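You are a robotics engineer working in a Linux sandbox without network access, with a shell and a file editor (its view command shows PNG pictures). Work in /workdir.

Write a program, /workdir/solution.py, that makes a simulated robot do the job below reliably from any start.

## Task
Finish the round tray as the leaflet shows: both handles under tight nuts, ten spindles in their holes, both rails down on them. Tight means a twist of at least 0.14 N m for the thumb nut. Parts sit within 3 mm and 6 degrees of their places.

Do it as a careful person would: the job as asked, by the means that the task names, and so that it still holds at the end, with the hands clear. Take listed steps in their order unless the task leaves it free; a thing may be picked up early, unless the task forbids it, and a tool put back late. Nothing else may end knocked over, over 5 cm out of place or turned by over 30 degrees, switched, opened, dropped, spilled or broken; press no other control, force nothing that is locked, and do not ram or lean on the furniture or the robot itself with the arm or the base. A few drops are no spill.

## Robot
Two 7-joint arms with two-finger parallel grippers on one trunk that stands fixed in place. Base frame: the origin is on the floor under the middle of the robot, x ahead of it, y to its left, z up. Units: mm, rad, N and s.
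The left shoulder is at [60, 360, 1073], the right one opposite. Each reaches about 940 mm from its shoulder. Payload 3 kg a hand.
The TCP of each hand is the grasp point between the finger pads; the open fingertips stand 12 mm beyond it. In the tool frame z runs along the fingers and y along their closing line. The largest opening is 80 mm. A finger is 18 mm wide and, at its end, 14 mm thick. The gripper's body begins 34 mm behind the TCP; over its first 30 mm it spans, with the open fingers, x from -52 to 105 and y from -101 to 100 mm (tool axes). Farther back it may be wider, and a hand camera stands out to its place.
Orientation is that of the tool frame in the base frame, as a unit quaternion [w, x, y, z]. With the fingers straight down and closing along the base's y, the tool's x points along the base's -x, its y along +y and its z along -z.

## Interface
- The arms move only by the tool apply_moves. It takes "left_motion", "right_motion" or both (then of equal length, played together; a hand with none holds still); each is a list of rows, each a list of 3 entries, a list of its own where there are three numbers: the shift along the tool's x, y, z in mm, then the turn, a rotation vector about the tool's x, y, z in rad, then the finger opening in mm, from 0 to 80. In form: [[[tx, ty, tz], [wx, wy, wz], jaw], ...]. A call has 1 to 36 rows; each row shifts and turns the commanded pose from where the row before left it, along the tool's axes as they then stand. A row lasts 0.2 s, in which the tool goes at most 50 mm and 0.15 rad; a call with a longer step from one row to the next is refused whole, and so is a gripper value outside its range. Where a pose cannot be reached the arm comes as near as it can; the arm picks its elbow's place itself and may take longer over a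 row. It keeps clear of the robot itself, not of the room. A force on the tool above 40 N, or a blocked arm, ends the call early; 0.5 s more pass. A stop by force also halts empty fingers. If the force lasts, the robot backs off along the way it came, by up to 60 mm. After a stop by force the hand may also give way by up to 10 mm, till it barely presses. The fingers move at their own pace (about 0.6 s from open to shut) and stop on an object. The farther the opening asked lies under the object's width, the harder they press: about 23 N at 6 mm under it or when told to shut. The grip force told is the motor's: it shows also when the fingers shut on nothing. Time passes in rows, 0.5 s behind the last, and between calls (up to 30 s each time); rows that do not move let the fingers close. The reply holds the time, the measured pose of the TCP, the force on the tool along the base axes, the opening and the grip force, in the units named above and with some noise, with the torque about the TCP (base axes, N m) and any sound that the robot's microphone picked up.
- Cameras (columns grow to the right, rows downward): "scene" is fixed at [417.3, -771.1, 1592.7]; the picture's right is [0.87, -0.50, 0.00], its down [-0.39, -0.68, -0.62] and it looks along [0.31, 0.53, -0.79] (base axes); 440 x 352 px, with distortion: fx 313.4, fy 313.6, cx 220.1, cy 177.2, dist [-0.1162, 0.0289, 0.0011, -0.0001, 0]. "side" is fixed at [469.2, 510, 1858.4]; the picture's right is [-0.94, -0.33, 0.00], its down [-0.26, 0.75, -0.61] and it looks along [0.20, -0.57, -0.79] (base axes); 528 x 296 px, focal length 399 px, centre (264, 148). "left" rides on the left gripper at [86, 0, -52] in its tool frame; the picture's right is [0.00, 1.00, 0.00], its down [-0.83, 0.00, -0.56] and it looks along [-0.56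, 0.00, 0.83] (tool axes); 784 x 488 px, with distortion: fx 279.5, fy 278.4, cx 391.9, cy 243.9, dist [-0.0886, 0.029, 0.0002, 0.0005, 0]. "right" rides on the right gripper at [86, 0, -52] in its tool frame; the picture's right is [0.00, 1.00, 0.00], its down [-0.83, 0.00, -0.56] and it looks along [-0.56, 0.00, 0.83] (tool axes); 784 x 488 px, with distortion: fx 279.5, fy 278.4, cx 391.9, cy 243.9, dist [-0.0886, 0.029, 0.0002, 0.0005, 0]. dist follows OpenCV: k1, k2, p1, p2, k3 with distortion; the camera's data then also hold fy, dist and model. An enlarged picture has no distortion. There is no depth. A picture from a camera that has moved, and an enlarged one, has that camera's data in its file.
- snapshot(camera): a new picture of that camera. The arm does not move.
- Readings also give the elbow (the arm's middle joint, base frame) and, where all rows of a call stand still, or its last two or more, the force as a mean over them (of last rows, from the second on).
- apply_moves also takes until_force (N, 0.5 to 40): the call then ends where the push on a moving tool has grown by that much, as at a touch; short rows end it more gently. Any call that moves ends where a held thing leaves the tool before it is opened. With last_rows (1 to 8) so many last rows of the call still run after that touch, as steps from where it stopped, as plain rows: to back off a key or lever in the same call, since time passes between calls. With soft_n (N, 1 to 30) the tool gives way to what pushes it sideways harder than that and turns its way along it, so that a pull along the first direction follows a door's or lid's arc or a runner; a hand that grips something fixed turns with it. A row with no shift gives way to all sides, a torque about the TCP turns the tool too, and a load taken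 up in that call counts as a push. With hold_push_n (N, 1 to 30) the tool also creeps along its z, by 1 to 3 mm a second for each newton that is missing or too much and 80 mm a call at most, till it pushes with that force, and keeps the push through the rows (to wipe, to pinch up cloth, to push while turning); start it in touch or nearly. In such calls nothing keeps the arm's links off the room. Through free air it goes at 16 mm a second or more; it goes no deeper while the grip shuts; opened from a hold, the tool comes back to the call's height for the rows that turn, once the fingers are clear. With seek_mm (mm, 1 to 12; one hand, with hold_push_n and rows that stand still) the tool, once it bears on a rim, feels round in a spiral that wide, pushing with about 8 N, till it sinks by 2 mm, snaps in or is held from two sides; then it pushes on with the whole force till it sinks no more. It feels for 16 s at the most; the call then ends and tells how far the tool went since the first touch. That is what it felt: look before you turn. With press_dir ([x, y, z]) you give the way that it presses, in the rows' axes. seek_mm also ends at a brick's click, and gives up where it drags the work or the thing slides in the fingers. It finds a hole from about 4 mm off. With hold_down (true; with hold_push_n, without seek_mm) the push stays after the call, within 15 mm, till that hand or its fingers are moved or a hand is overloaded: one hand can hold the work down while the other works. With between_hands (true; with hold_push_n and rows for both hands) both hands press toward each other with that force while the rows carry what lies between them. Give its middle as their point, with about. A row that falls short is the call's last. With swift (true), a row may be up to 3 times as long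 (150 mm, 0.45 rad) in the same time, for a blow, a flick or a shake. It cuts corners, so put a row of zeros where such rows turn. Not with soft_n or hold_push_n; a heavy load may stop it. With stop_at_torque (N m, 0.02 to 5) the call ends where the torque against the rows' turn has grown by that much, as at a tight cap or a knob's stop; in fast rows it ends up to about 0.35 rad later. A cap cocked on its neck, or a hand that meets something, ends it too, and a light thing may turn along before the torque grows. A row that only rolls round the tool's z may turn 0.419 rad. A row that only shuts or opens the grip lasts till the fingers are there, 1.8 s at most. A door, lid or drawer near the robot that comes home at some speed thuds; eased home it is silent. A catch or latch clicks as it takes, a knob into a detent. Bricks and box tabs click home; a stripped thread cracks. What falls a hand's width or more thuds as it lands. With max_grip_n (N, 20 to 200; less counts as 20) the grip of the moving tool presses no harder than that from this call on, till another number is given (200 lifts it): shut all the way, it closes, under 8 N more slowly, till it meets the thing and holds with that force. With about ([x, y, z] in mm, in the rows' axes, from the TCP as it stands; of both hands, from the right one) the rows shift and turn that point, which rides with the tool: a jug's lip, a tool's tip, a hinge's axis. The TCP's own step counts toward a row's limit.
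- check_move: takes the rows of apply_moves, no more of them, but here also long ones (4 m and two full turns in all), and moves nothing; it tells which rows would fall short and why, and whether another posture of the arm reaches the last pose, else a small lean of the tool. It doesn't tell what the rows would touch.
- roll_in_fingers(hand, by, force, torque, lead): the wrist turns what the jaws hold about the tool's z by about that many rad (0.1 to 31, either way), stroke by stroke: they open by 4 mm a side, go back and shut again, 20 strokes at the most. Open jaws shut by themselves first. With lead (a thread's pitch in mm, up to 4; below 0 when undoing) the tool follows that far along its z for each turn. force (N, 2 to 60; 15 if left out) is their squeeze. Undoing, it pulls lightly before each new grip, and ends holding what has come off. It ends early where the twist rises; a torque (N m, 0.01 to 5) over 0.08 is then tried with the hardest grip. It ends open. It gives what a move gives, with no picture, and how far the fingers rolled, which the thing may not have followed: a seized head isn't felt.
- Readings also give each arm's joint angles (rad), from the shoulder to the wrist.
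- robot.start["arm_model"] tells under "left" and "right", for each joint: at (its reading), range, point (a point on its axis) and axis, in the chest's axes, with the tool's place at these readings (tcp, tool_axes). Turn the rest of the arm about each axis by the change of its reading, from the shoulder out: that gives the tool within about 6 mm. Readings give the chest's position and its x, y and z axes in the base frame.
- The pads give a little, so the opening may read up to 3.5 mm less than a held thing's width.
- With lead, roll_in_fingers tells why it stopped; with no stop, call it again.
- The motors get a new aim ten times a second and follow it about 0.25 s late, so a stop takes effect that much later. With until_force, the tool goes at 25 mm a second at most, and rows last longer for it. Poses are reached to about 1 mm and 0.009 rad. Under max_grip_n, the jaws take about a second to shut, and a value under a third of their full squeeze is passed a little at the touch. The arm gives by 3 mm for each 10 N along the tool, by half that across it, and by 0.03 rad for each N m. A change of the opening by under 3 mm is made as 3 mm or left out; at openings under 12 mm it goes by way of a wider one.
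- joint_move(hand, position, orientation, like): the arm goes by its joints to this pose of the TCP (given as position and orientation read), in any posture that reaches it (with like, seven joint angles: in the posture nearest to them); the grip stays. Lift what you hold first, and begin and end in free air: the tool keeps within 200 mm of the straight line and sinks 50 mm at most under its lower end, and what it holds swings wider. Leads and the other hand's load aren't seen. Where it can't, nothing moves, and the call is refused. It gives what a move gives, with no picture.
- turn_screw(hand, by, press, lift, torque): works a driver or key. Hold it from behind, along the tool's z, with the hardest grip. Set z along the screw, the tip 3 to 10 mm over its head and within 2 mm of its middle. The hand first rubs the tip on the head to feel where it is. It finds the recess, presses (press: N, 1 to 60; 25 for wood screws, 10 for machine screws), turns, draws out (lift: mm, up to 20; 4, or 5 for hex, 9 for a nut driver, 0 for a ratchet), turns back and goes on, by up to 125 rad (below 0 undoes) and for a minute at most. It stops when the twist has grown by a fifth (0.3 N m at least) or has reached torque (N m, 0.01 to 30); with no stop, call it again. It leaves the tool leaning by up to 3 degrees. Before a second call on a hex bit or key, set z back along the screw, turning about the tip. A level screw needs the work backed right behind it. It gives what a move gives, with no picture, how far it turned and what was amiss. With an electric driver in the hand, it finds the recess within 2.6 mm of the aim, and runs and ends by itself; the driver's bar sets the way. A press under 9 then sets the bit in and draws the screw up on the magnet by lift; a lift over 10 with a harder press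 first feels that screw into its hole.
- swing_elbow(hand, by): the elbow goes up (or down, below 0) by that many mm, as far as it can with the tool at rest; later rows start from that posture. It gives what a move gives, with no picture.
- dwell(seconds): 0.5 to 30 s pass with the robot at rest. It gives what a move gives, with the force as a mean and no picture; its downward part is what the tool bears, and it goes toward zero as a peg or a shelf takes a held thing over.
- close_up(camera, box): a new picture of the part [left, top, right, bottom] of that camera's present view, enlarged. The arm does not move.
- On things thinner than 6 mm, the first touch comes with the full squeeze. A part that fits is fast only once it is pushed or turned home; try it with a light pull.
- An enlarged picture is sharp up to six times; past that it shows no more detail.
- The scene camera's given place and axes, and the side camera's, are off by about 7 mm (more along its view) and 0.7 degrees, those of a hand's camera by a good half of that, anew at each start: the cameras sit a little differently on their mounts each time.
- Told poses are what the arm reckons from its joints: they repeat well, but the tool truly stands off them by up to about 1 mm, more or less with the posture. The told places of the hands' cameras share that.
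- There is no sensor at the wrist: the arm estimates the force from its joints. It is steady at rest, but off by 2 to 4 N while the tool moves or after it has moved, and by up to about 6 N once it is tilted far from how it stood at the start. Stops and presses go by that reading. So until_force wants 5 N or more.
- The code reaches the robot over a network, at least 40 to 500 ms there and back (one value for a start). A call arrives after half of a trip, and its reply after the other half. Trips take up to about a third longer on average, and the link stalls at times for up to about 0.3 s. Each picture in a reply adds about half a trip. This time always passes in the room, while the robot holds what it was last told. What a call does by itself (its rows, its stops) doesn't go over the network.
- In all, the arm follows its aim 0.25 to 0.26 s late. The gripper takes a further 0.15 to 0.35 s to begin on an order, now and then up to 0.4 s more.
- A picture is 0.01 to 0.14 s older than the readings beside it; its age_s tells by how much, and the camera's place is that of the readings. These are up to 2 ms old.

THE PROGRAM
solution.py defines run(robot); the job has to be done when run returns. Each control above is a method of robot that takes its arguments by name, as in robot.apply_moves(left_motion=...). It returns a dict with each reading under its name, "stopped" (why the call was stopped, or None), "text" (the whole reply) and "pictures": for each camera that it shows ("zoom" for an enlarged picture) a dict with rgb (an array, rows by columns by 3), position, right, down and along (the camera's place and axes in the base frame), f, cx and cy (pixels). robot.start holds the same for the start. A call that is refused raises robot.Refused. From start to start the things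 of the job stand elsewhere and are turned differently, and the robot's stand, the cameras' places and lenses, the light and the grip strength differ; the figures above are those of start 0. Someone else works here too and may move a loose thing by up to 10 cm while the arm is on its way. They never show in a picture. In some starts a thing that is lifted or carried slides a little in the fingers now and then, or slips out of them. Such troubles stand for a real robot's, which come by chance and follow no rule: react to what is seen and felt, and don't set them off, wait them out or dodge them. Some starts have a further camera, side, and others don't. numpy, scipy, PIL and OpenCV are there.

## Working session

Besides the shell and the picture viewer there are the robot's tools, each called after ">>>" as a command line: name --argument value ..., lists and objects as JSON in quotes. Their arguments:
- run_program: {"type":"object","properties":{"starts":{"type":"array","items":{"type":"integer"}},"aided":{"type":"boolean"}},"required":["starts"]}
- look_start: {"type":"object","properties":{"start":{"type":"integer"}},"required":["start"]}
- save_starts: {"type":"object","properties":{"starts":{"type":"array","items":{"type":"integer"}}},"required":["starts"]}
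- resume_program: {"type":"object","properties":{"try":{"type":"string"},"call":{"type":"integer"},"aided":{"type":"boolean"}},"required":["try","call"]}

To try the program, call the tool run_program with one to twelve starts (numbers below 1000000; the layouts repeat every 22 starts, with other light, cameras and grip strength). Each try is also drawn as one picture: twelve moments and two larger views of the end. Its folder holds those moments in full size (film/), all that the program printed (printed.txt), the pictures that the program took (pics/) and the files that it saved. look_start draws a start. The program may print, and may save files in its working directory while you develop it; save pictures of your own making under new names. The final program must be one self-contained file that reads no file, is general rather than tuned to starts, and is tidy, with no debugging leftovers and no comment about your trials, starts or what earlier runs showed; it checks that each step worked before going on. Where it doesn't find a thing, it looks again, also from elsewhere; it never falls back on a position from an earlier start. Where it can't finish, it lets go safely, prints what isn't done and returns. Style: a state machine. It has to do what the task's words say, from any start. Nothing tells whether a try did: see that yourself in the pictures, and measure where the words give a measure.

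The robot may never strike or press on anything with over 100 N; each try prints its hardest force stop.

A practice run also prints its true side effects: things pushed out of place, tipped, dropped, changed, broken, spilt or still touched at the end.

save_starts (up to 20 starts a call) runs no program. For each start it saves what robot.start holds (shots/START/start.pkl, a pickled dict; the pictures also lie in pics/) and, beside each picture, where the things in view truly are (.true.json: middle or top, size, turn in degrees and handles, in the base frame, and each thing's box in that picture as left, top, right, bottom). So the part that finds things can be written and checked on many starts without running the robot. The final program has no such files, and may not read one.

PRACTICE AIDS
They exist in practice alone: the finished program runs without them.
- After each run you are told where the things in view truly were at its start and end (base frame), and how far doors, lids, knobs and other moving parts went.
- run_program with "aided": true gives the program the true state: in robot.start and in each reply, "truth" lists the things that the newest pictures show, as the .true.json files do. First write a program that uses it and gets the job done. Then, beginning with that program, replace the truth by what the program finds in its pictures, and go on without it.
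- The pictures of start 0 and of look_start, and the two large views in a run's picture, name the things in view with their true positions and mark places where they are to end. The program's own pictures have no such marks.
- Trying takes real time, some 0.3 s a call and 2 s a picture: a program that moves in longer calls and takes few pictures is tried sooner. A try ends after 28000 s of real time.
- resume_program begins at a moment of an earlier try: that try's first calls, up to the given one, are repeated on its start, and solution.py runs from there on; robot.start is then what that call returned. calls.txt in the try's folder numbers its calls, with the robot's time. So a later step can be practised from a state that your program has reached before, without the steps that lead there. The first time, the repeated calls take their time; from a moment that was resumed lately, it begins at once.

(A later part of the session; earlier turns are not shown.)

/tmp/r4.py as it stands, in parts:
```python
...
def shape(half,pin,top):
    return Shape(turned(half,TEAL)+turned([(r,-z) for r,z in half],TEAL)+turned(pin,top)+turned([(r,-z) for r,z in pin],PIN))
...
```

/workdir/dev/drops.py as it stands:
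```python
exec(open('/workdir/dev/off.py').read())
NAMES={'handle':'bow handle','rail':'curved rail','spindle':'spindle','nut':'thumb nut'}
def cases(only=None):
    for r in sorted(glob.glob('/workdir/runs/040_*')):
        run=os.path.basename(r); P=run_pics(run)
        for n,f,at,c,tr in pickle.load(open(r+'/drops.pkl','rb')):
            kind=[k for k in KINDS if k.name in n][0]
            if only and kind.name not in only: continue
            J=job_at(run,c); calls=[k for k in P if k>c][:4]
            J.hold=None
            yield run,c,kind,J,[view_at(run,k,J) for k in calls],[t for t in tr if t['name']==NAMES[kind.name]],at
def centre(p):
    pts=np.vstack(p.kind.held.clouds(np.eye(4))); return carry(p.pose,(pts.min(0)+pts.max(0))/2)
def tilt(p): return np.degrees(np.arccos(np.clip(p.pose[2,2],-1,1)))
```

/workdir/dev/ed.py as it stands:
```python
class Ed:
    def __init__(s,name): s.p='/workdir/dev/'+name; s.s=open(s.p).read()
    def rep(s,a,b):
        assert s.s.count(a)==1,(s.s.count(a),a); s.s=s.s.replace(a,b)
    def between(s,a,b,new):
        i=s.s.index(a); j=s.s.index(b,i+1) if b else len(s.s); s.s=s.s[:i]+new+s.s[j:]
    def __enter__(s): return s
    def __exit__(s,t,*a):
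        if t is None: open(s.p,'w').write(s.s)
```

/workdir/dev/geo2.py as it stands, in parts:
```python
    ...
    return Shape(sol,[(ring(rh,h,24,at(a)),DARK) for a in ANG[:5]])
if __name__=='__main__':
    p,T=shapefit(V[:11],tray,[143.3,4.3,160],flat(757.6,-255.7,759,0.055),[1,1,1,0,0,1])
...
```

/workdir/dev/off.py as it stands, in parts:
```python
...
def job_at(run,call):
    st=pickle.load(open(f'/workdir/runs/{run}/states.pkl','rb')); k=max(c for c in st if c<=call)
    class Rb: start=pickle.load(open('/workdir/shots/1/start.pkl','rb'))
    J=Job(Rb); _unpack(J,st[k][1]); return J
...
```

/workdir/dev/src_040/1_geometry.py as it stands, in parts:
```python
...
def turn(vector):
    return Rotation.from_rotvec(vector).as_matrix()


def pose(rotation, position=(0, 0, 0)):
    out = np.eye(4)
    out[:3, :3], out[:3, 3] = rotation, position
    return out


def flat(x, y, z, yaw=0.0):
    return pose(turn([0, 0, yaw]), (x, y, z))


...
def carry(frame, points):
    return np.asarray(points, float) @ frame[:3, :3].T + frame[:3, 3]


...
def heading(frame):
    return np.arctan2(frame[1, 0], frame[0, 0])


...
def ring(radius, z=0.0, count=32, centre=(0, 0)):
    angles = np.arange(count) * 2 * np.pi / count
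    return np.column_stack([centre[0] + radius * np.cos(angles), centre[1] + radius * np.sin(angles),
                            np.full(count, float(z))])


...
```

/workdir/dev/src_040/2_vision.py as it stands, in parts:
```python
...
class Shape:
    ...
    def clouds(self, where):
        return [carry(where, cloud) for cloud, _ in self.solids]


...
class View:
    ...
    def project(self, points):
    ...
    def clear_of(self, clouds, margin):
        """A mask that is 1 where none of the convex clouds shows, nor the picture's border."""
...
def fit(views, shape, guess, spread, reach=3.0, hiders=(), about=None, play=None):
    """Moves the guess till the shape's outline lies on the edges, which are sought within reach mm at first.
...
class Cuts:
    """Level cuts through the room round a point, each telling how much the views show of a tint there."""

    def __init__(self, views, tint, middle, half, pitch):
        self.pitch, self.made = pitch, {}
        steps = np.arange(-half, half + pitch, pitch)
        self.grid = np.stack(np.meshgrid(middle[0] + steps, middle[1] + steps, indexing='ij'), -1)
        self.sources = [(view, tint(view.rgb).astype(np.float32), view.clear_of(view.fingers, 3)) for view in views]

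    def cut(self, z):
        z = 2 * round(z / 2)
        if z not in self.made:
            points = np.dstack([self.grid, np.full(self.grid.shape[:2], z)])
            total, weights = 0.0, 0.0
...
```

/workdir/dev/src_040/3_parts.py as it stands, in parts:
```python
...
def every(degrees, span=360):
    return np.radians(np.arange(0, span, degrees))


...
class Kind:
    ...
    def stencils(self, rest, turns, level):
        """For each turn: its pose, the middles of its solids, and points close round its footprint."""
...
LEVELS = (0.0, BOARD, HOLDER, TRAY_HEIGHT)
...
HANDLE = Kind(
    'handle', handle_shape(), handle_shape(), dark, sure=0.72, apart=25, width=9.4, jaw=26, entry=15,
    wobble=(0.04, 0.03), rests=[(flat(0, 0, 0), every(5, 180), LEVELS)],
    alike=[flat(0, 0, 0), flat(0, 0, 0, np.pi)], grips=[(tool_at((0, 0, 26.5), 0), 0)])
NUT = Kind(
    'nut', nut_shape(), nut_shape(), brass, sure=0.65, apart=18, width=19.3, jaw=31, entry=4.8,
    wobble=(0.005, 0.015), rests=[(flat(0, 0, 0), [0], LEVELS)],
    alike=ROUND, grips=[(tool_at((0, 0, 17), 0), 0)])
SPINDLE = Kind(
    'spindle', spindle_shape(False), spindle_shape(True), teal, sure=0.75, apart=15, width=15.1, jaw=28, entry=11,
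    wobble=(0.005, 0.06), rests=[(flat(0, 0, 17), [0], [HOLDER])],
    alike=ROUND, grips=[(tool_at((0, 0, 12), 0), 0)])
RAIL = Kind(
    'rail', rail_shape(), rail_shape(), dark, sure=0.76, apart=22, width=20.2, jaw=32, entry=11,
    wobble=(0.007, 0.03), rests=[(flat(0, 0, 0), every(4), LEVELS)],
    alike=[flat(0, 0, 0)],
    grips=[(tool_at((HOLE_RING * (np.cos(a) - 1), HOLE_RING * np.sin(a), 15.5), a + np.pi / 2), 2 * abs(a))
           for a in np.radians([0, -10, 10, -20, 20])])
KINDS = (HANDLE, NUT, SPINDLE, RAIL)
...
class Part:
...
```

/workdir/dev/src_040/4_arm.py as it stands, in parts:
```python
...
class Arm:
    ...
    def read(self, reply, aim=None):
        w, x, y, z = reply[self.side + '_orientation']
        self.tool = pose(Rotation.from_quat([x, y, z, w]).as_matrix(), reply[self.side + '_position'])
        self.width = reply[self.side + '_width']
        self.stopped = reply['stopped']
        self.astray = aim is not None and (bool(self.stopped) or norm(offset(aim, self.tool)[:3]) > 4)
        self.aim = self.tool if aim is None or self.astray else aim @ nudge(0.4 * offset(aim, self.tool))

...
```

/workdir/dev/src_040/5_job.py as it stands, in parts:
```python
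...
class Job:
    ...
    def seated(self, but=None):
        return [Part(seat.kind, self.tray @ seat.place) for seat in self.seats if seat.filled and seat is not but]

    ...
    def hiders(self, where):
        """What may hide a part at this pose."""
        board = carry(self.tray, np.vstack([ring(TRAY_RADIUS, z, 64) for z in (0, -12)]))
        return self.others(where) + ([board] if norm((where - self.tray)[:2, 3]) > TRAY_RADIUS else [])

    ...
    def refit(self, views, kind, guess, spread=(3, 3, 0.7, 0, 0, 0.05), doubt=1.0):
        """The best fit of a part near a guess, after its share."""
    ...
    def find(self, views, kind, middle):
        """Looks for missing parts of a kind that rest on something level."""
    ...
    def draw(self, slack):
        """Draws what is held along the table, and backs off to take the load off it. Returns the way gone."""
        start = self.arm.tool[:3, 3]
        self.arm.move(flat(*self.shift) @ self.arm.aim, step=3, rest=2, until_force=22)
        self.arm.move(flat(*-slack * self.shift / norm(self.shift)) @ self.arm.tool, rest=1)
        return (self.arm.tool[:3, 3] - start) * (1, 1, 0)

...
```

View /tmp/a.png

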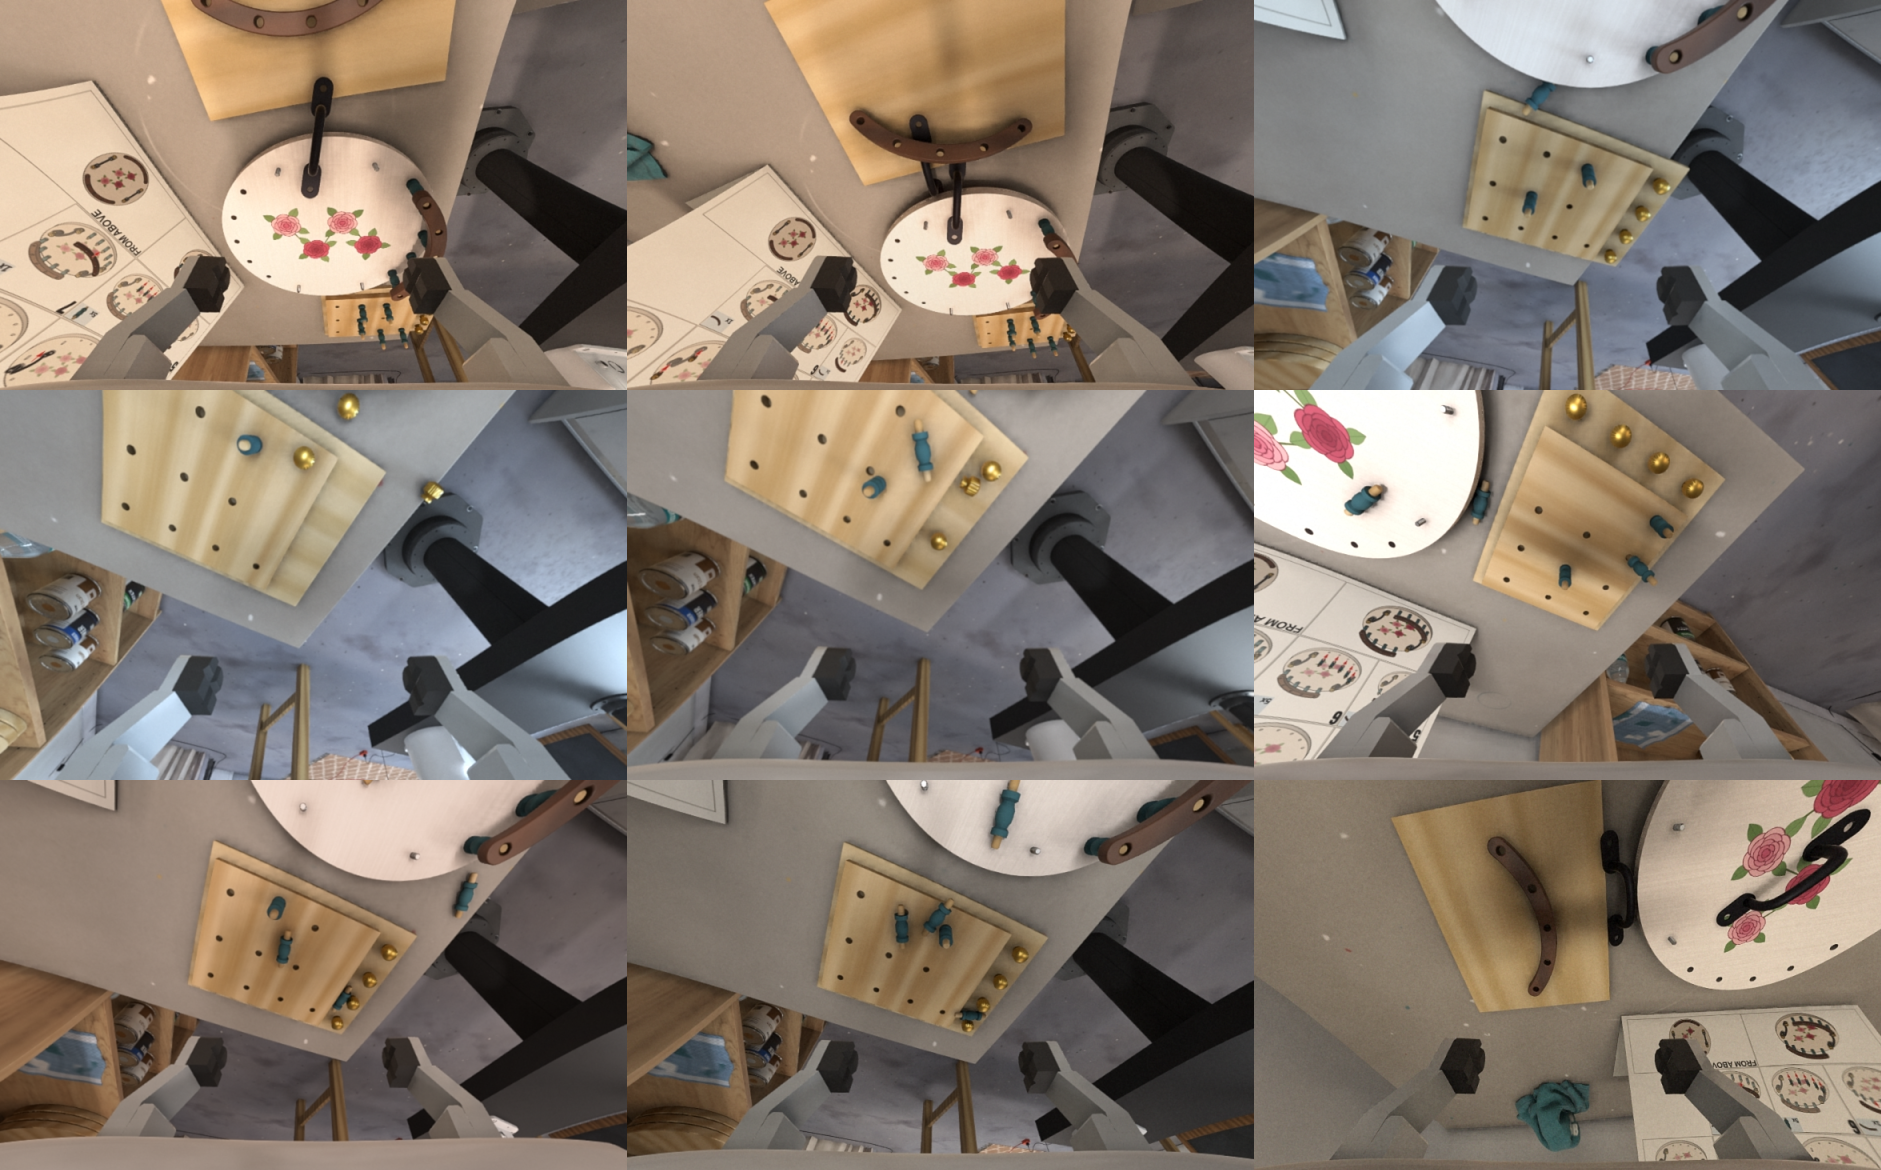

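```bash
cd /workdir; cat > dev/tmp/f1.py <<'E'
exec(open('/workdir/dev/drops.py').read())
def tipped(angle, z): return pose(turn([angle,0,0]),(0,0,z))
SPINDLE.tumbles=[(tipped(np.pi/2,8),every(10,180)),(flat(0,0,17),[0])]
NUT.tumbles=[(tipped(np.pi/2,10.2),every(30)),(flat(0,0,0),[0])]
HANDLE.tumbles=[(flat(0,0,0),every(6,180)),(tipped(1.75,10.9),every(6))]
RAIL.tumbles=[(flat(0,0,0),every(5))]
def find_strays(self, views, kind, middle, log=None):
    cuts = Cuts(views, kind.tint, middle, 300, 2.5)
    known = lambda at, d: any(norm((p.at - at)[:2]) < d and abs(p.at[2]-at[2])<12 for p in self.loose + self.seated() if p.kind is kind)
    matches=[]
    for rest,turns in kind.tumbles:
        st=[s for level in np.arange(0,kind.top,6) for s in kind.stencils(rest,turns,self.table+level)]
        matches+=[m for m in cuts.matches(st,0.3,kind.apart)][:40]
    res=[]
    for guess,score in [m for m in sorted(matches,key=lambda m:-m[1]) if not known(m[0][:3,3],kind.apart*.7)][:8]:
        about=flat(*guess[:3,3],heading(guess)); best=(0,None,0)
        hid=self.hiders(guess)
        for k,way in enumerate([(0,0,0),*ring(0.35,0,4)]):
            start=about@pose(turn(way))@inv(about)@guess
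            found,share=fit(views,kind.shape,start,(5,5,6,.3,.3,.15),7.0,hid)
            found,share=fit(views,kind.shape,found,(3,3,3,.1,.1,.1),3.0,hid)
            if share>best[0]+.01: best=(share,found,k)
        res.append((best[0],best[1],score,best[2],guess))
    return sorted(res,key=lambda r:-r[0])
for k in KINDS: k.top=46
RAIL.top=92
if __name__=='__main__':
  for run,c,kind,J,V,tr,at in cases(sys.argv[1:]):
    t=time.time(); mid=V[0].tool[:3,3]
    J.loose=[p for p in J.loose if p.kind is not kind or p.pose[2,2]>.9]
    res=find_strays(J,V,kind,mid)
    new=[t for t in tr if norm(np.subtract(t['centre'],mid)[:2])<260 and not any(norm(centre(p)-t['centre'])<5 for p in J.loose+J.seated() if p.kind is kind)]
    s=''
    for t_ in new:
        m=[r for r in res if r[1] is not None and norm(centre(Part(kind,r[1]))-t_['centre'])<7]
        if m: p=Part(kind,m[0][1]); s+=' [t%d z%d: %.2f s%.2f k%d e%.1f dt%d]'%(t_['tilt'],t_['centre'][2],m[0][0],m[0][2],m[0][3],norm(centre(p)-t_['centre']),min(abs(tilt(p)-t_['tilt']),abs(180-tilt(p)-t_['tilt'])))
        else: s+=' [MISS t%d %s]'%(t_['tilt'],[int(x) for x in t_['centre']])
    false=[r for r in res if r[1] is not None and not any(norm(centre(Part(kind,r[1]))-t_['centre'])<7 for t_ in tr)]
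    print(run[-2:],c,s,'| false',' '.join('%.2f'%r[0] for r in false[:3]),'%.0fs'%(time.time()-t),flush=True)
E
(timeout 560 python3 dev/tmp/f1.py spindle > /tmp/o1.txt 2>&1 &) ; timeout 560 python3 dev/tmp/f1.py handle rail > /tmp/o2.txt 2>&1; sleep 5; cat /tmp/o2.txt; cat /tmp/o1.txt
```

```text
29 209  [t19 z770: 0.87 s0.75 k0 e0.4 dt0] | false 0.52 0.36 0.34 10s
29 242  [t19 z770: 0.92 s0.70 k0 e0.3 dt0] [t10 z758: 0.88 s0.72 k0 e0.8 dt0] | false 0.44 0.42 0.38 9s
29 279  [t40 z753: 0.87 s0.65 k4 e1.3 dt0] | false 0.56 0.56 0.54 11s
30 209  [t8 z759: 0.91 s0.60 k2 e2.0 dt0] | false 0.50 0.38 0.35 9s
30 242  [t8 z759: 0.68 s0.61 k2 e1.5 dt4] [t0 z748: 0.97 s0.90 k0 e1.4 dt0] | false 0.38 0.37 0.33 9s
31 209  [t0 z779: 0.94 s0.75 k0 e0.2 dt0] | false 0.28 0.28 0.27 11s
31 229  [t0 z779: 0.87 s0.62 k0 e0.6 dt0] [t0 z739: 0.84 s0.59 k0 e0.8 dt0] | false 0.43 0.36 0.35 10s
31 262  [t0 z736: 0.90 s0.80 k0 e1.1 dt0] | false 0.71 0.67 0.53 12s
32 214  [t0 z748: 0.96 s0.95 k0 e0.5 dt0] | false 0.48 0.39 0.38 9s
32 234  [t0 z748: 0.95 s0.92 k0 e0.6 dt0] [t0 z748: 0.96 s0.95 k0 e1.2 dt0] | false 0.39 0.34 0.32 9s
32 254  [t2 z738: 0.89 s0.62 k0 e1.1 dt0] | false 0.61 0.61 0.59 11s
33 218  [MISS t31 [750, -444, 771]] | false 0.42 0.40 0.32 10s
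33 238  [MISS t31 [751, -444, 771]] [t0 z762: 0.88 s0.59 k1 e3.0 dt8] | false 0.47 0.33 0.31 9s
33 272  [t0 z736: 0.91 s0.58 k0 e0.9 dt0] | false 0.58 0.58 0.57 11s
34 210  [t0 z748: 0.95 s0.78 k0 e0.7 dt0] | false 0.60 0.39 0.32 10s
34 229  [t0 z748: 0.93 s0.77 k0 e0.7 dt0] [t0 z748: 0.96 s0.93 k0 e0.7 dt0] | false 0.35 0.32 0.31 10s
34 249  [t0 z801: 0.51 s0.51 k2 e6.6 dt0] [t0 z767: 0.86 s0.66 k0 e0.8 dt0] | false 0.62 0.45 0.43 12s
37 209  [MISS t27 [770, -446, 770]] | false 0.46 0.43 0.43 10s
37 228  [t27 z770: 0.46 s0.60 k0 e5.4 dt14] [t0 z748: 0.95 s0.93 k0 e0.9 dt0] | false 0.42 0.41 0.39 9s
42 218  [t0 z779: 0.94 s0.72 k0 e0.8 dt0] | false 0.44 0.42 0.40 10s
42 238  [t0 z779: 0.86 s0.58 k0 e1.2 dt0] [MISS t26 [770, -437, 743]] | false 0.58 0.51 0.44 10s
42 257  [t0 z736: 0.94 s0.76 k0 e1.0 dt0] | false 0.76 0.60 0.59 12s
29 299  [MISS t0 [630, -215, 777]] [MISS t0 [619, -264, 777]] [MISS t0 [649, -357, 777]] [MISS t0 [626, -313, 777]] [t90 z768: 0.99 s0.99 k0 e0.3 dt0] [MISS t0 [656, -173, 777]] | false 0.57 0.47 0.41 6s
29 318  [MISS t0 [630, -215, 777]] [MISS t0 [619, -264, 777]] [MISS t0 [649, -357, 777]] [MISS t0 [626, -313, 777]] [t90 z768: 0.91 s0.95 k2 e0.7 dt0] [t90 z768: 0.98 s1.00 k2 e0.9 dt0] [MISS t0 [656, -173, 777]] | false 0.48 0.19 0.16 5s
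29 337  [MISS t0 [630, -215, 777]] [MISS t0 [619, -264, 777]] [MISS t0 [649, -357, 777]] [MISS t0 [626, -313, 777]] [t90 z768: 0.80 s0.97 k1 e1.2 dt0] [t90 z768: 0.98 s0.98 k0 e0.7 dt0] [MISS t0 [656, -173, 777]] [t90 z768: 0.97 s0.99 k0 e0.5 dt0] | false 0.48 0.44 0.43 6s
29 356  [MISS t0 [630, -215, 777]] [MISS t0 [619, -264, 777]] [t90 z768: 0.93 s0.96 k0 e0.7 dt0] [MISS t0 [656, -173, 777]] [t0 z748: 0.94 s0.68 k0 e0.7 dt0] [t90 z768: 0.97 s0.96 k1 e0.8 dt0] | false 0.63 0.63 0.40 5s
29 377  [MISS t0 [630, -215, 777]] [MISS t0 [619, -264, 777]] [MISS t0 [626, -313, 777]] [t90 z768: 0.91 s1.00 k0 e0.1 dt0] [t90 z768: 0.99 s0.97 k0 e1.0 dt0] [MISS t0 [656, -173, 777]] [t0 z748: 0.92 s0.76 k0 e0.6 dt0] [t90 z768: 0.94 s1.00 k1 e0.4 dt0] | false 0.67 0.58 5s
30 288  [MISS t0 [635, -217, 777]] [MISS t0 [624, -266, 777]] [t0 z777: 0.53 s0.86 k3 e6.9 dt76] [t0 z748: 0.90 s0.72 k0 e0.8 dt0] [MISS t0 [661, -174, 777]] | false 0.82 0.77 0.74 5s
30 307  [MISS t0 [635, -217, 777]] [MISS t0 [624, -266, 777]] [MISS t0 [654, -358, 777]] [t0 z777: 0.36 s0.77 k3 e3.5 dt77] [t0 z788: 0.89 s0.87 k0 e2.1 dt0] [MISS t0 [717, -105, 748]] [MISS t0 [661, -174, 777]] | false 0.79 0.50 0.38 5s
30 326  [MISS t0 [635, -217, 777]] [MISS t0 [624, -266, 777]] [MISS t0 [631, -315, 777]] [MISS t0 [785, -215, 788]] [t75 z732: 0.90 s0.96 k3 e1.3 dt1] [MISS t0 [661, -174, 777]] [MISS t90 [759, -159, 728]] | false 1.00 0.90 0.79 5s
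30 344  [MISS t0 [635, -217, 777]] [MISS t0 [624, -266, 777]] [MISS t0 [785, -215, 788]] [t75 z732: 0.79 s0.96 k2 e1.7 dt0] [MISS t0 [661, -174, 777]] [t0 z758: 0.94 s0.93 k0 e0.8 dt0] [MISS t90 [759, -159, 728]] | false 0.71 0.53 0.52 6s
30 366  [MISS t0 [635, -217, 777]] [t0 z777: 0.47 s0.81 k2 e2.7 dt82] [t90 z728: 0.92 s0.89 k3 e1.1 dt4] [MISS t0 [785, -215, 788]] [t90 z728: 0.47 s0.83 k0 e1.8 dt5] [MISS t0 [661, -174, 777]] [MISS t0 [752, -34, 758]] [MISS t90 [759, -159, 728]] | false 0.87 0.84 0.47 5s
31 282  [MISS t0 [614, -205, 777]] [MISS t90 [701, -110, 728]] [MISS t0 [639, -162, 777]] | false 0.69 0.67 0.65 6s
31 301  [t0 z777: 0.63 s0.73 k0 e0.9 dt3] [MISS t0 [604, -253, 777]] [MISS t0 [637, -346, 777]] [MISS t0 [612, -303, 777]] [t90 z768: 0.91 s0.98 k2 e0.4 dt1] [MISS t90 [701, -110, 728]] [MISS t0 [639, -162, 777]] | false 0.68 0.55 0.47 6s
31 320  [MISS t90 [701, -110, 728]] [t0 z777: 0.91 s0.63 k0 e0.3 dt0] [MISS t0 [634, 39, 769]] | false 0.70 0.56 0.54 6s
31 338  [MISS t0 [614, -205, 777]] [MISS t0 [604, -253, 777]] [t90 z768: 0.69 s0.98 k3 e1.8 dt4] [MISS t90 [701, -110, 728]] [MISS t0 [639, -162, 777]] [t90 z749: 0.92 s1.00 k1 e0.7 dt1] [MISS t0 [634, 39, 769]] | false 0.84 0.75 0.57 6s
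31 361  [MISS t0 [614, -205, 777]] [t0 z777: 0.42 s0.84 k4 e6.6 dt84] [MISS t82 [801, -98, 730]] [t90 z768: 0.81 s0.98 k0 e0.7 dt0] [MISS t90 [701, -110, 728]] [MISS t0 [639, -162, 777]] [t90 z749: 0.98 s1.00 k2 e0.5 dt0] [t0 z769: 0.93 s0.80 k0 e0.8 dt0] | false 0.60 0.46 5s
32 274  [MISS t0 [631, -216, 777]] [t0 z777: 0.78 s0.76 k0 e0.5 dt1] [MISS t0 [662, -356, 777]] [t0 z777: 0.59 s0.83 k4 e4.0 dt84] [t90 z768: 0.98 s0.99 k0 e0.7 dt0] [MISS t0 [654, -172, 777]] | false 0.84 4s
32 293  [MISS t0 [631, -216, 777]] [MISS t0 [625, -265, 777]] [t90 z768: 0.96 s1.00 k0 e1.0 dt1] [t90 z768: 0.98 s0.96 k0 e0.7 dt1] [MISS t0 [654, -172, 777]] | false 0.84 0.79 0.61 5s
32 311  [MISS t0 [595, 100, 758]] | false 0.86 0.68 0.67 6s
32 331  [MISS t0 [631, -216, 777]] [MISS t0 [625, -265, 777]] [t0 z777: 0.66 s0.99 k1 e5.2 dt66] [MISS t0 [636, -314, 777]] [t90 z768: 0.96 s1.00 k4 e0.9 dt0] [t90 z768: 0.97 s0.98 k0 e0.6 dt0] [MISS t0 [654, -172, 777]] [t90 z768: 0.90 s1.00 k0 e0.8 dt1] | false 0.78 0.60 5s
32 353  [MISS t0 [631, -216, 777]] [MISS t0 [625, -265, 777]] [t0 z748: 0.85 s0.85 k0 e0.7 dt0] [t90 z768: 0.98 s1.00 k1 e0.9 dt0] [t90 z768: 0.94 s0.98 k2 e1.0 dt0] [MISS t0 [654, -172, 777]] [t90 z768: 0.93 s0.98 k0 e0.9 dt0] [t0 z758: 0.47 s0.91 k1 e1.9 dt66] | false 0.78 5s
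33 291  [t27 z762: 0.96 s0.91 k3 e0.8 dt0] | false 0.90 0.86 0.81 6s
33 310  [MISS t0 [613, -206, 777]] [MISS t0 [602, -254, 777]] [t90 z728: 0.70 s1.00 k2 e1.1 dt0] [t27 z762: 0.96 s0.69 k0 e1.4 dt0] [MISS t0 [640, -164, 777]] | false 0.79 0.53 0.52 6s
33 329  [t27 z762: 0.97 s0.82 k3 e0.9 dt0] [t0 z758: 0.99 s0.89 k0 e1.2 dt0] | false 0.73 0.56 0.45 6s
33 349  [MISS t0 [613, -206, 777]] [MISS t0 [602, -254, 777]] [MISS t0 [631, -348, 777]] [MISS t0 [608, -304, 777]] [MISS t90 [773, -95, 728]] [MISS t0 [640, -164, 777]] [t90 z768: 0.97 s1.00 k1 e1.1 dt0] | false 1.00 0.63 0.56 4s
33 369  [MISS t0 [613, -206, 777]] [MISS t0 [801, 35, 758]] [t90 z728: 0.67 s0.99 k2 e1.1 dt0] [t30 z762: 0.98 s0.79 k0 e1.5 dt0] [MISS t0 [640, -164, 777]] [t90 z768: 0.92 s0.99 k2 e1.5 dt0] [t0 z758: 0.96 s0.84 k1 e1.4 dt0] | false 0.53 0.46 0.37 6s
34 269  [t90 z749: 0.98 s1.00 k1 e0.6 dt0] | false 0.94 0.83 0.50 6s
34 288  [MISS t0 [625, -228, 777]] [MISS t0 [620, -277, 777]] [MISS t0 [661, -367, 777]] [MISS t0 [633, -325, 777]] [t90 z768: 0.99 s1.00 k0 e0.3 dt0] [t90 z749: 1.00 s1.00 k0 e0.3 dt0] [MISS t0 [646, -183, 777]] | false 0.90 0.57 0.54 5s
34 306  [t90 z749: 0.92 s1.00 k0 e1.1 dt0] [t97 z742: 0.79 s0.99 k0 e0.6 dt0] | false 0.72 0.60 0.54 6s
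34 326  [MISS t0 [625, -228, 777]] [MISS t0 [620, -277, 777]] [MISS t0 [661, -367, 777]] [MISS t0 [633, -325, 777]] [t90 z768: 1.00 s1.00 k2 e0.3 dt0] [t90 z749: 1.00 s1.00 k4 e0.3 dt0] [MISS t0 [646, -183, 777]] [t90 z728: 0.92 s0.96 k0 e0.9 dt0] | false 1.00 0.53 5s
34 347  [MISS t0 [625, -228, 777]] [MISS t0 [800, -44, 769]] [t90 z768: 0.93 s1.00 k0 e0.7 dt0] [t90 z749: 0.96 s1.00 k0 e1.3 dt0] [MISS t0 [646, -183, 777]] [t90 z728: 0.83 s1.00 k0 e0.7 dt2] [t90 z737: 0.61 s1.00 k2 e0.6 dt7] | false 0.72 0.59 6s
37 278  [t0 z758: 0.96 s0.90 k0 e0.5 dt0] | false 0.86 0.83 0.83 6s
37 298  [MISS t0 [632, -223, 777]] [MISS t0 [622, -271, 777]] [MISS t0 [631, -320, 777]] [t90 z768: 0.97 s1.00 k0 e0.9 dt0] [t0 z758: 0.99 s0.66 k0 e0.4 dt0] [MISS t0 [658, -180, 777]] | false 0.92 0.78 0.69 6s
37 316  [t0 z758: 0.96 s0.87 k0 e0.5 dt0] [t103 z741: 0.93 s1.00 k0 e1.1 dt0] | false 0.64 0.54 0.44 6s
37 335  [MISS t0 [632, -223, 777]] [MISS t0 [622, -271, 777]] [t90 z768: 0.94 s0.98 k1 e1.2 dt2] [t0 z758: 0.95 s0.83 k0 e0.5 dt0] [MISS t0 [658, -180, 777]] [t0 z758: 0.94 s0.95 k0 e0.4 dt0] [t103 z741: 0.90 s0.98 k3 e0.8 dt1] | false 0.80 0.73 0.45 6s
37 358  [MISS t0 [632, -223, 777]] [t90 z749: 0.94 s0.95 k2 e0.9 dt0] [t90 z768: 0.96 s1.00 k0 e0.8 dt0] [t90 z749: 0.93 s1.00 k0 e0.6 dt0] [MISS t0 [658, -180, 777]] [MISS t0 [748, -30, 758]] [t103 z740: 0.81 s0.95 k3 e0.3 dt0] | false 0.72 0.51 0.47 6s
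42 277  [MISS t4 [632, -214, 777]] [MISS t7 [620, -266, 778]] [MISS t3 [655, -357, 777]] [MISS t5 [629, -315, 778]] [t90 z768: 0.93 s0.98 k3 e0.6 dt1] [t90 z768: 0.98 s1.00 k0 e1.4 dt0] | false 0.76 0.60 0.57 6s
42 295  [t113 z743: 0.93 s0.95 k0 e0.7 dt0] | false 0.56 0.46 0.44 6s
42 315  [t3 z777: 0.88 s0.80 k0 e1.4 dt0] [MISS t7 [620, -266, 778]] [MISS t3 [655, -357, 777]] [MISS t5 [629, -315, 778]] [t90 z768: 0.97 s1.00 k0 e0.7 dt1] [t90 z768: 0.92 s0.99 k1 e1.3 dt0] [t90 z768: 0.99 s0.99 k2 e1.5 dt0] | false 0.83 0.63 0.58 6s
42 333  [MISS t3 [632, -214, 777]] [MISS t7 [620, -266, 778]] [t90 z768: 0.70 s0.99 k0 e6.0 dt9] [t0 z758: 0.95 s0.91 k0 e1.2 dt0] [t113 z743: 0.95 s0.88 k3 e1.4 dt0] | false  4s
42 355  [MISS t3 [632, -214, 777]] [t0 z769: 0.95 s0.86 k0 e0.8 dt0] [t90 z768: 0.95 s1.00 k0 e1.0 dt0] [t90 z768: 0.84 s0.97 k2 e1.1 dt0] [t90 z768: 0.95 s0.99 k0 e1.7 dt5] [t0 z758: 0.95 s0.94 k0 e1.0 dt0] [t111 z742: 0.85 s0.91 k0 e1.4 dt0] | false 0.63 0.51 6s
```

```bash
cd /workdir; python3 - <<'E'
exec(open('/workdir/dev/ed.py').read())
with Ed('drops.py') as e:
    e.rep("J=job_at(run,c); calls","J=job_at(run,c)\n            for s in J.seats: s.kind=[k for k in KINDS if k.name in s.name][0]\n            calls")
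with Ed('src/2_vision.py') as e:
    e.rep('''    """Level cuts through the room round a point, each telling how much the views show of a tint there."""

    def __init__(self, views, tint, middle, half, pitch):''','''    """Level cuts through the room round a point, each telling how much the views show of a tint there.

    The tint of known solids does not count."""

    def __init__(self, views, tint, middle, half, pitch, known=()):''')
    e.rep("self.sources = [(view, tint(view.rgb).astype(np.float32), view.clear_of(view.fingers, 3)) for view in views]",
          "self.sources = [(view, np.float32(tint(view.rgb) * view.clear_of(known, 1)), view.clear_of(view.fingers, 3))\n                        for view in views]")
E
cat > dev/tmp/f1.py <<'E'
exec(open('/workdir/dev/drops.py').read())
def tipped(x, y, z): return pose(turn([x,y,0]),(0,0,z))
SPINDLE.tumbles=[(tipped(np.pi/2,0,8),every(15,180)),(flat(0,0,17),[0])]
NUT.tumbles=[(tipped(np.pi/2,0,10.2),every(30)),(flat(0,0,0),[0])]
HANDLE.tumbles=[(flat(0,0,0),every(8,180)),(tipped(0,.45,20),every(8)),(tipped(.6,0,6),every(8)),(tipped(1.75,0,10.9),every(8))]
RAIL.tumbles=[(flat(0,0,0),every(6))]
def find_strays(self, views, kind, middle, log=None):
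    known=[p for p in self.loose + self.seated()]
    cuts = Cuts(views, kind.tint, middle, 300, 2.5, [c for p in known for c in p.kind.shape.clouds(p.pose)])
    matches=[]
    for rest,turns in kind.tumbles:
        st=[s for level in np.arange(0,kind.top,7) for s in kind.stencils(rest,turns,self.table+level)]
        matches+=[m for m,_ in zip(cuts.matches(st,0.3,kind.apart),range(5))]
    res=[]
    for guess,score in sorted(matches,key=lambda m:-m[1])[:8]:
        about=flat(*guess[:3,3],heading(guess)); best=(0,None,0)
        hid=self.hiders(guess)
        for k,way in enumerate([(0,0,0),*ring(0.35,0,4)]):
            start=about@pose(turn(way))@inv(about)@guess
            found,share=fit(views,kind.shape,start,(5,5,6,.3,.3,.15),7.0,hid)
            found,share=fit(views,kind.shape,found,(3,3,3,.1,.1,.1),3.0,hid)
            if share>best[0]+.01: best=(share,found,k)
        if best[1] is not None:
            within=np.array([c.mean(0) for c,t in kind.shape.solids if t is not None])
            P=carry(best[1],within); ij=((P[:,:2]-cuts.grid[0,0])/2.5).round().astype(int).clip(0,240)
            tint=np.mean([cuts.cut(p[2])[i,j] for p,(i,j) in zip(P,ij)])
            res.append((best[0],best[1],tint,best[2],guess))
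    return sorted(res,key=lambda r:-r[0])
for k in KINDS: k.top=50
RAIL.top=92
if __name__=='__main__':
  for run,c,kind,J,V,tr,at in cases(sys.argv[1:]):
    t=time.time(); mid=V[0].tool[:3,3]
    res=find_strays(J,V,kind,mid)
    new=[t for t in tr if norm(np.subtract(t['centre'],mid)[:2])<200 and not any(norm(centre(p)-t['centre'])<5 for p in J.loose+J.seated() if p.kind is kind)]
    s=''
    for t_ in new:
        m=[r for r in res if norm(centre(Part(kind,r[1]))-t_['centre'])<7]
        if m:
            p=Part(kind,m[0][1]); e=norm(centre(p)-t_['centre']); dt=min(abs(tilt(p)-t_['tilt']),abs(180-tilt(p)-t_['tilt']))
            s+=' ok' if m[0][0]>.84 and m[0][2]>.7 and e<2.2 and dt<3 else ' [t%d z%d: %.2f/%.2f e%.1f dt%d]'%(t_['tilt'],t_['centre'][2],m[0][0],m[0][2],e,dt)
        else: s+=' [MISS t%d %s]'%(t_['tilt'],[int(x) for x in t_['centre']])
    false=[r for r in res if r[0]>.66 and not any(norm(centre(Part(kind,r[1]))-t_['centre'])<7 for t_ in tr)]
    print(run[-2:],c,s,'| F '*bool(false),' '.join('%.2f/%.2f'%(r[0],r[2]) for r in false[:3]),flush=True)
E
(timeout 560 python3 dev/tmp/f1.py spindle > /tmp/o1.txt 2>&1 &) ; timeout 560 python3 dev/tmp/f1.py handle rail > /tmp/o2.txt 2>&1; sleep 5; cat /tmp/o2.txt; cat /tmp/o1.txt
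```

```text
29 209  ok  
29 242  ok [MISS t10 [793, -511, 758]]  
29 279  ok  
30 209  [MISS t8 [773, -530, 759]] | F  0.71/0.63
30 242  [MISS t8 [773, -530, 759]] ok  
31 209  ok  
31 229  ok [t0 z739: 0.84/0.94 e0.8 dt0]  
31 262  ok | F  0.70/0.70 0.66/0.69
32 214  ok  
32 234  ok ok  
32 254  [MISS t2 [763, -514, 738]]  
33 218  [t31 z771: 0.54/1.00 e1.8 dt7]  
33 238  [t31 z771: 0.80/1.00 e1.0 dt0] [MISS t0 [752, -532, 762]]  
33 272  [MISS t0 [762, -545, 736]]  
34 210  ok  
34 229  ok ok  
34 249  ok  
37 209  ok  
37 228  ok  
42 218  ok  
42 238  [t26 z743: 0.72/1.00 e0.4 dt0]  
42 257  ok | F  0.76/0.69
29 299  ok  
29 318  ok  
29 337  ok ok  
29 356  ok [t0 z748: 0.94/0.46 e0.7 dt0] ok  
29 377  ok ok [t0 z748: 0.91/0.55 e0.6 dt0] ok | F  0.69/0.79
30 288  [t0 z748: 0.90/0.58 e0.8 dt0] | F  0.81/0.73 0.76/0.67
30 307  [MISS t0 [785, -215, 788]] [t0 z748: 0.95/0.59 e1.7 dt0] | F  0.66/0.94
30 326  ok ok [MISS t90 [759, -159, 728]] | F  0.81/0.79 0.80/0.72
30 344  [t75 z732: 0.79/0.94 e1.7 dt5] [t0 z758: 0.92/0.60 e0.9 dt0] [MISS t90 [759, -159, 728]]  
30 366  [t90 z728: 0.92/0.86 e1.0 dt3] ok [t90 z728: 0.81/0.85 e1.2 dt4] [MISS t0 [752, -34, 758]] [MISS t90 [759, -159, 728]] | F  0.80/0.74
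31 282  [MISS t90 [701, -110, 728]]  
31 301  ok [MISS t90 [701, -110, 728]]  
31 320  [t0 z769: 0.92/0.59 e0.3 dt0]  
31 338  [MISS t90 [701, -110, 728]] ok [t0 z769: 0.97/0.54 e0.5 dt0]  
31 361  [MISS t82 [801, -98, 730]] [t90 z768: 0.79/0.85 e0.6 dt2] [MISS t90 [701, -110, 728]] ok [t0 z769: 0.92/0.60 e0.4 dt0]  
32 274  ok  
32 293  ok ok  
32 311  [MISS t0 [595, 100, 758]] | F  0.67/1.00
32 331  ok ok ok | F  0.69/0.94
32 353  [t0 z748: 0.85/0.56 e0.7 dt0] ok ok ok [t0 z758: 0.49/0.95 e5.9 dt67]  
33 291  ok  
33 310  [t90 z728: 0.70/0.98 e1.1 dt0] ok  
33 329  ok [t0 z758: 0.98/0.60 e1.2 dt0]  
33 349  [MISS t90 [773, -95, 728]] ok  
33 369  [MISS t0 [801, 35, 758]] [t90 z728: 0.52/1.00 e4.3 dt16] ok [t0 z758: 0.96/0.53 e1.4 dt0]  
34 269  ok  
34 288  ok ok  
34 306  ok [t97 z742: 0.80/0.98 e0.5 dt0]  
34 326  ok ok [t90 z728: 0.97/0.88 e0.8 dt3]  
34 347  [t0 z769: 0.98/0.58 e0.6 dt0] ok ok [t90 z728: 0.83/0.93 e0.8 dt0] [t90 z737: 0.62/1.00 e2.3 dt10]  
37 278  [t0 z758: 0.96/0.63 e0.4 dt0]  
37 298  ok ok  
37 316  [t0 z758: 0.97/0.62 e0.5 dt0] ok | F  0.67/0.99
37 335  ok ok [t0 z758: 0.94/0.63 e0.4 dt0] [t103 z741: 0.94/0.97 e0.6 dt5] | F  0.66/0.94
37 358  ok ok ok [MISS t0 [748, -30, 758]] [t103 z740: 0.84/0.96 e0.2 dt0] | F  0.72/0.94
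42 277  ok ok | F  0.75/0.83
42 295  ok  
```

```bash
cd /workdir; python3 - <<'E'
exec(open('/workdir/dev/ed.py').read())
with Ed('src/2_vision.py') as e:
    e.rep("np.float32(tint(view.rgb) * view.clear_of(known, 1))","np.float32(tint(view.rgb) * (1 + view.clear_of(known, 1)) / 2)")
    e.rep("The tint of known solids does not count.","Where a known solid shows, the tint counts half.")
s=open('/workdir/dev/tmp/f1.py').read()
s=s.replace("zip(cuts.matches(st,0.3,kind.apart),range(5))","zip(cuts.matches(st,0.25,kind.apart),range(12))")
s=s.replace("sorted(matches,key=lambda m:-m[1])[:8]","[m for m in sorted(matches,key=lambda m:-m[1]) if all(norm(p.at-m[0][:3,3])>12 for p in known)][:10]")
s=s.replace("norm(np.subtract(t['centre'],mid)[:2])<200 and","norm(np.subtract(t['centre'],mid)[:2])<200 and t['centre'][2]!=758*(kind is SPINDLE) and")
s=s.replace("m[0][0]>.84 and m[0][2]>.7 and e<2.2 and dt<3","m[0][0]>.78 and m[0][2]>.5 and e<2.2 and dt<6")
s=s.replace("    print(run[-2:],c,s,","    if false or '[' in s: print(run[-2:],c,s,").replace("k.top=50","k.top=52").replace("r[0]>.66","r[0]>.7")
open('/workdir/dev/tmp/f1.py','w').write(s)
E
(timeout 560 python3 dev/tmp/f1.py spindle > /tmp/o1.txt 2>&1 &) ; timeout 560 python3 dev/tmp/f1.py handle rail > /tmp/o2.txt 2>&1; sleep 45; cat /tmp/o2.txt; cat /tmp/o1.txt
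```

```text
30 242  [t8 z759: 0.64/0.83 e1.8 dt3] ok  
31 262  ok | F  0.70/0.70
33 218  [t31 z771: 0.54/1.00 e1.8 dt7]  
33 238  ok [MISS t0 [752, -532, 762]]  
33 272  [MISS t0 [762, -545, 736]]  
42 238  [t26 z743: 0.72/1.00 e0.4 dt0]  
42 257  ok | F  0.76/0.69
29 356  ok [t0 z748: 0.94/0.46 e0.7 dt0] ok  
30 288  ok | F  1.00/0.36 0.81/0.73 0.76/0.67
30 307  [MISS t0 [785, -215, 788]] ok  
30 326  ok ok [MISS t90 [759, -159, 728]] | F  0.81/0.79 0.80/0.72
30 344  ok [MISS t90 [759, -159, 728]]  
30 366  ok ok ok [MISS t90 [759, -159, 728]] | F  0.80/0.74
31 282  [MISS t90 [701, -110, 728]]  
31 301  ok [MISS t90 [701, -110, 728]]  
31 320  ok | F  1.00/0.50 0.84/0.47
31 338  [MISS t90 [701, -110, 728]] ok ok  
31 361  [MISS t82 [801, -98, 730]] ok [MISS t90 [701, -110, 728]] ok ok  
33 310  [t90 z728: 0.70/0.98 e1.1 dt0] ok | F  0.80/0.42
33 349  [MISS t90 [773, -95, 728]] ok  
33 369  [t90 z728: 0.52/1.00 e4.3 dt16] ok  
34 347  ok ok ok ok [t90 z737: 0.62/1.00 e2.3 dt10]  
37 278  | F  0.86/0.29 0.73/0.42
37 358  ok ok ok ok | F  0.72/0.94
42 277  ok ok | F  0.75/0.85
42 295  ok | F  0.70/0.73
42 315  ok ok ok | F  0.83/0.72
42 333  [t90 z768: 0.71/0.65 e4.8 dt1] ok | F  0.79/0.93
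42 355  [MISS t0 [803, -10, 769]] ok ok ok | F  0.76/0.75
```

```bash
cd /workdir; cat > dev/tmp/f2.py <<'E'
__name__='x'
exec(open('/workdir/dev/tmp/f1.py').read())
tiles=[]
for run,c,kind,J,V,tr,at in cases(['nut']):
    mid=V[0].tool[:3,3]; n0=len(J.loose)
    res=[r for r in find_strays(J,V,kind,mid) if r[0]>.6]
    J.find(V,NUT,mid); std=J.loose[n0:]; J.loose=J.loose[:n0]
    done=[]
    for r in res:
        p=Part(NUT,r[1]); C=centre(p)
        if any(norm(C-d)<12 for d in done) or norm((C-mid)[:2])>200: continue
        done.append(C)
        up=max(J.refit(V,NUT,flat(C[0],C[1],J.table+l))[0] for l in LEVELS if abs(J.table+l+10.5-C[2])<8) if any(abs(J.table+l+10.5-C[2])<8 for l in LEVELS) else 0
        row=[]
        for v in V[:4:2]:
            u,w=v.project(C); img=draw(v,[(NUT.shape,p.pose)],3); u,w=int(u*3),int(w*3)
            row.append(cv2.getRectSubPix(img,(110,110),(u,w)))
        t=np.hstack(row); cv2.putText(t,'%s/%d %.2f t%d up%.2f %s'%(run[-2:],c,r[0],tilt(p),up,'S'*any(norm(centre(s)-C)<10 for s in std)),(2,12),0,.42,(0,0,255),1); tiles.append(t)
while len(tiles)%8: tiles.append(tiles[0]*0)
cv2.imwrite('/tmp/a.png',np.vstack([np.hstack(tiles[k:k+8]) for k in range(0,len(tiles),8)]))
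E
time timeout 570 python3 dev/tmp/f2.py
```

```text
real	3m28.036s
user	3m28.038s
sys	0m0.364s
```

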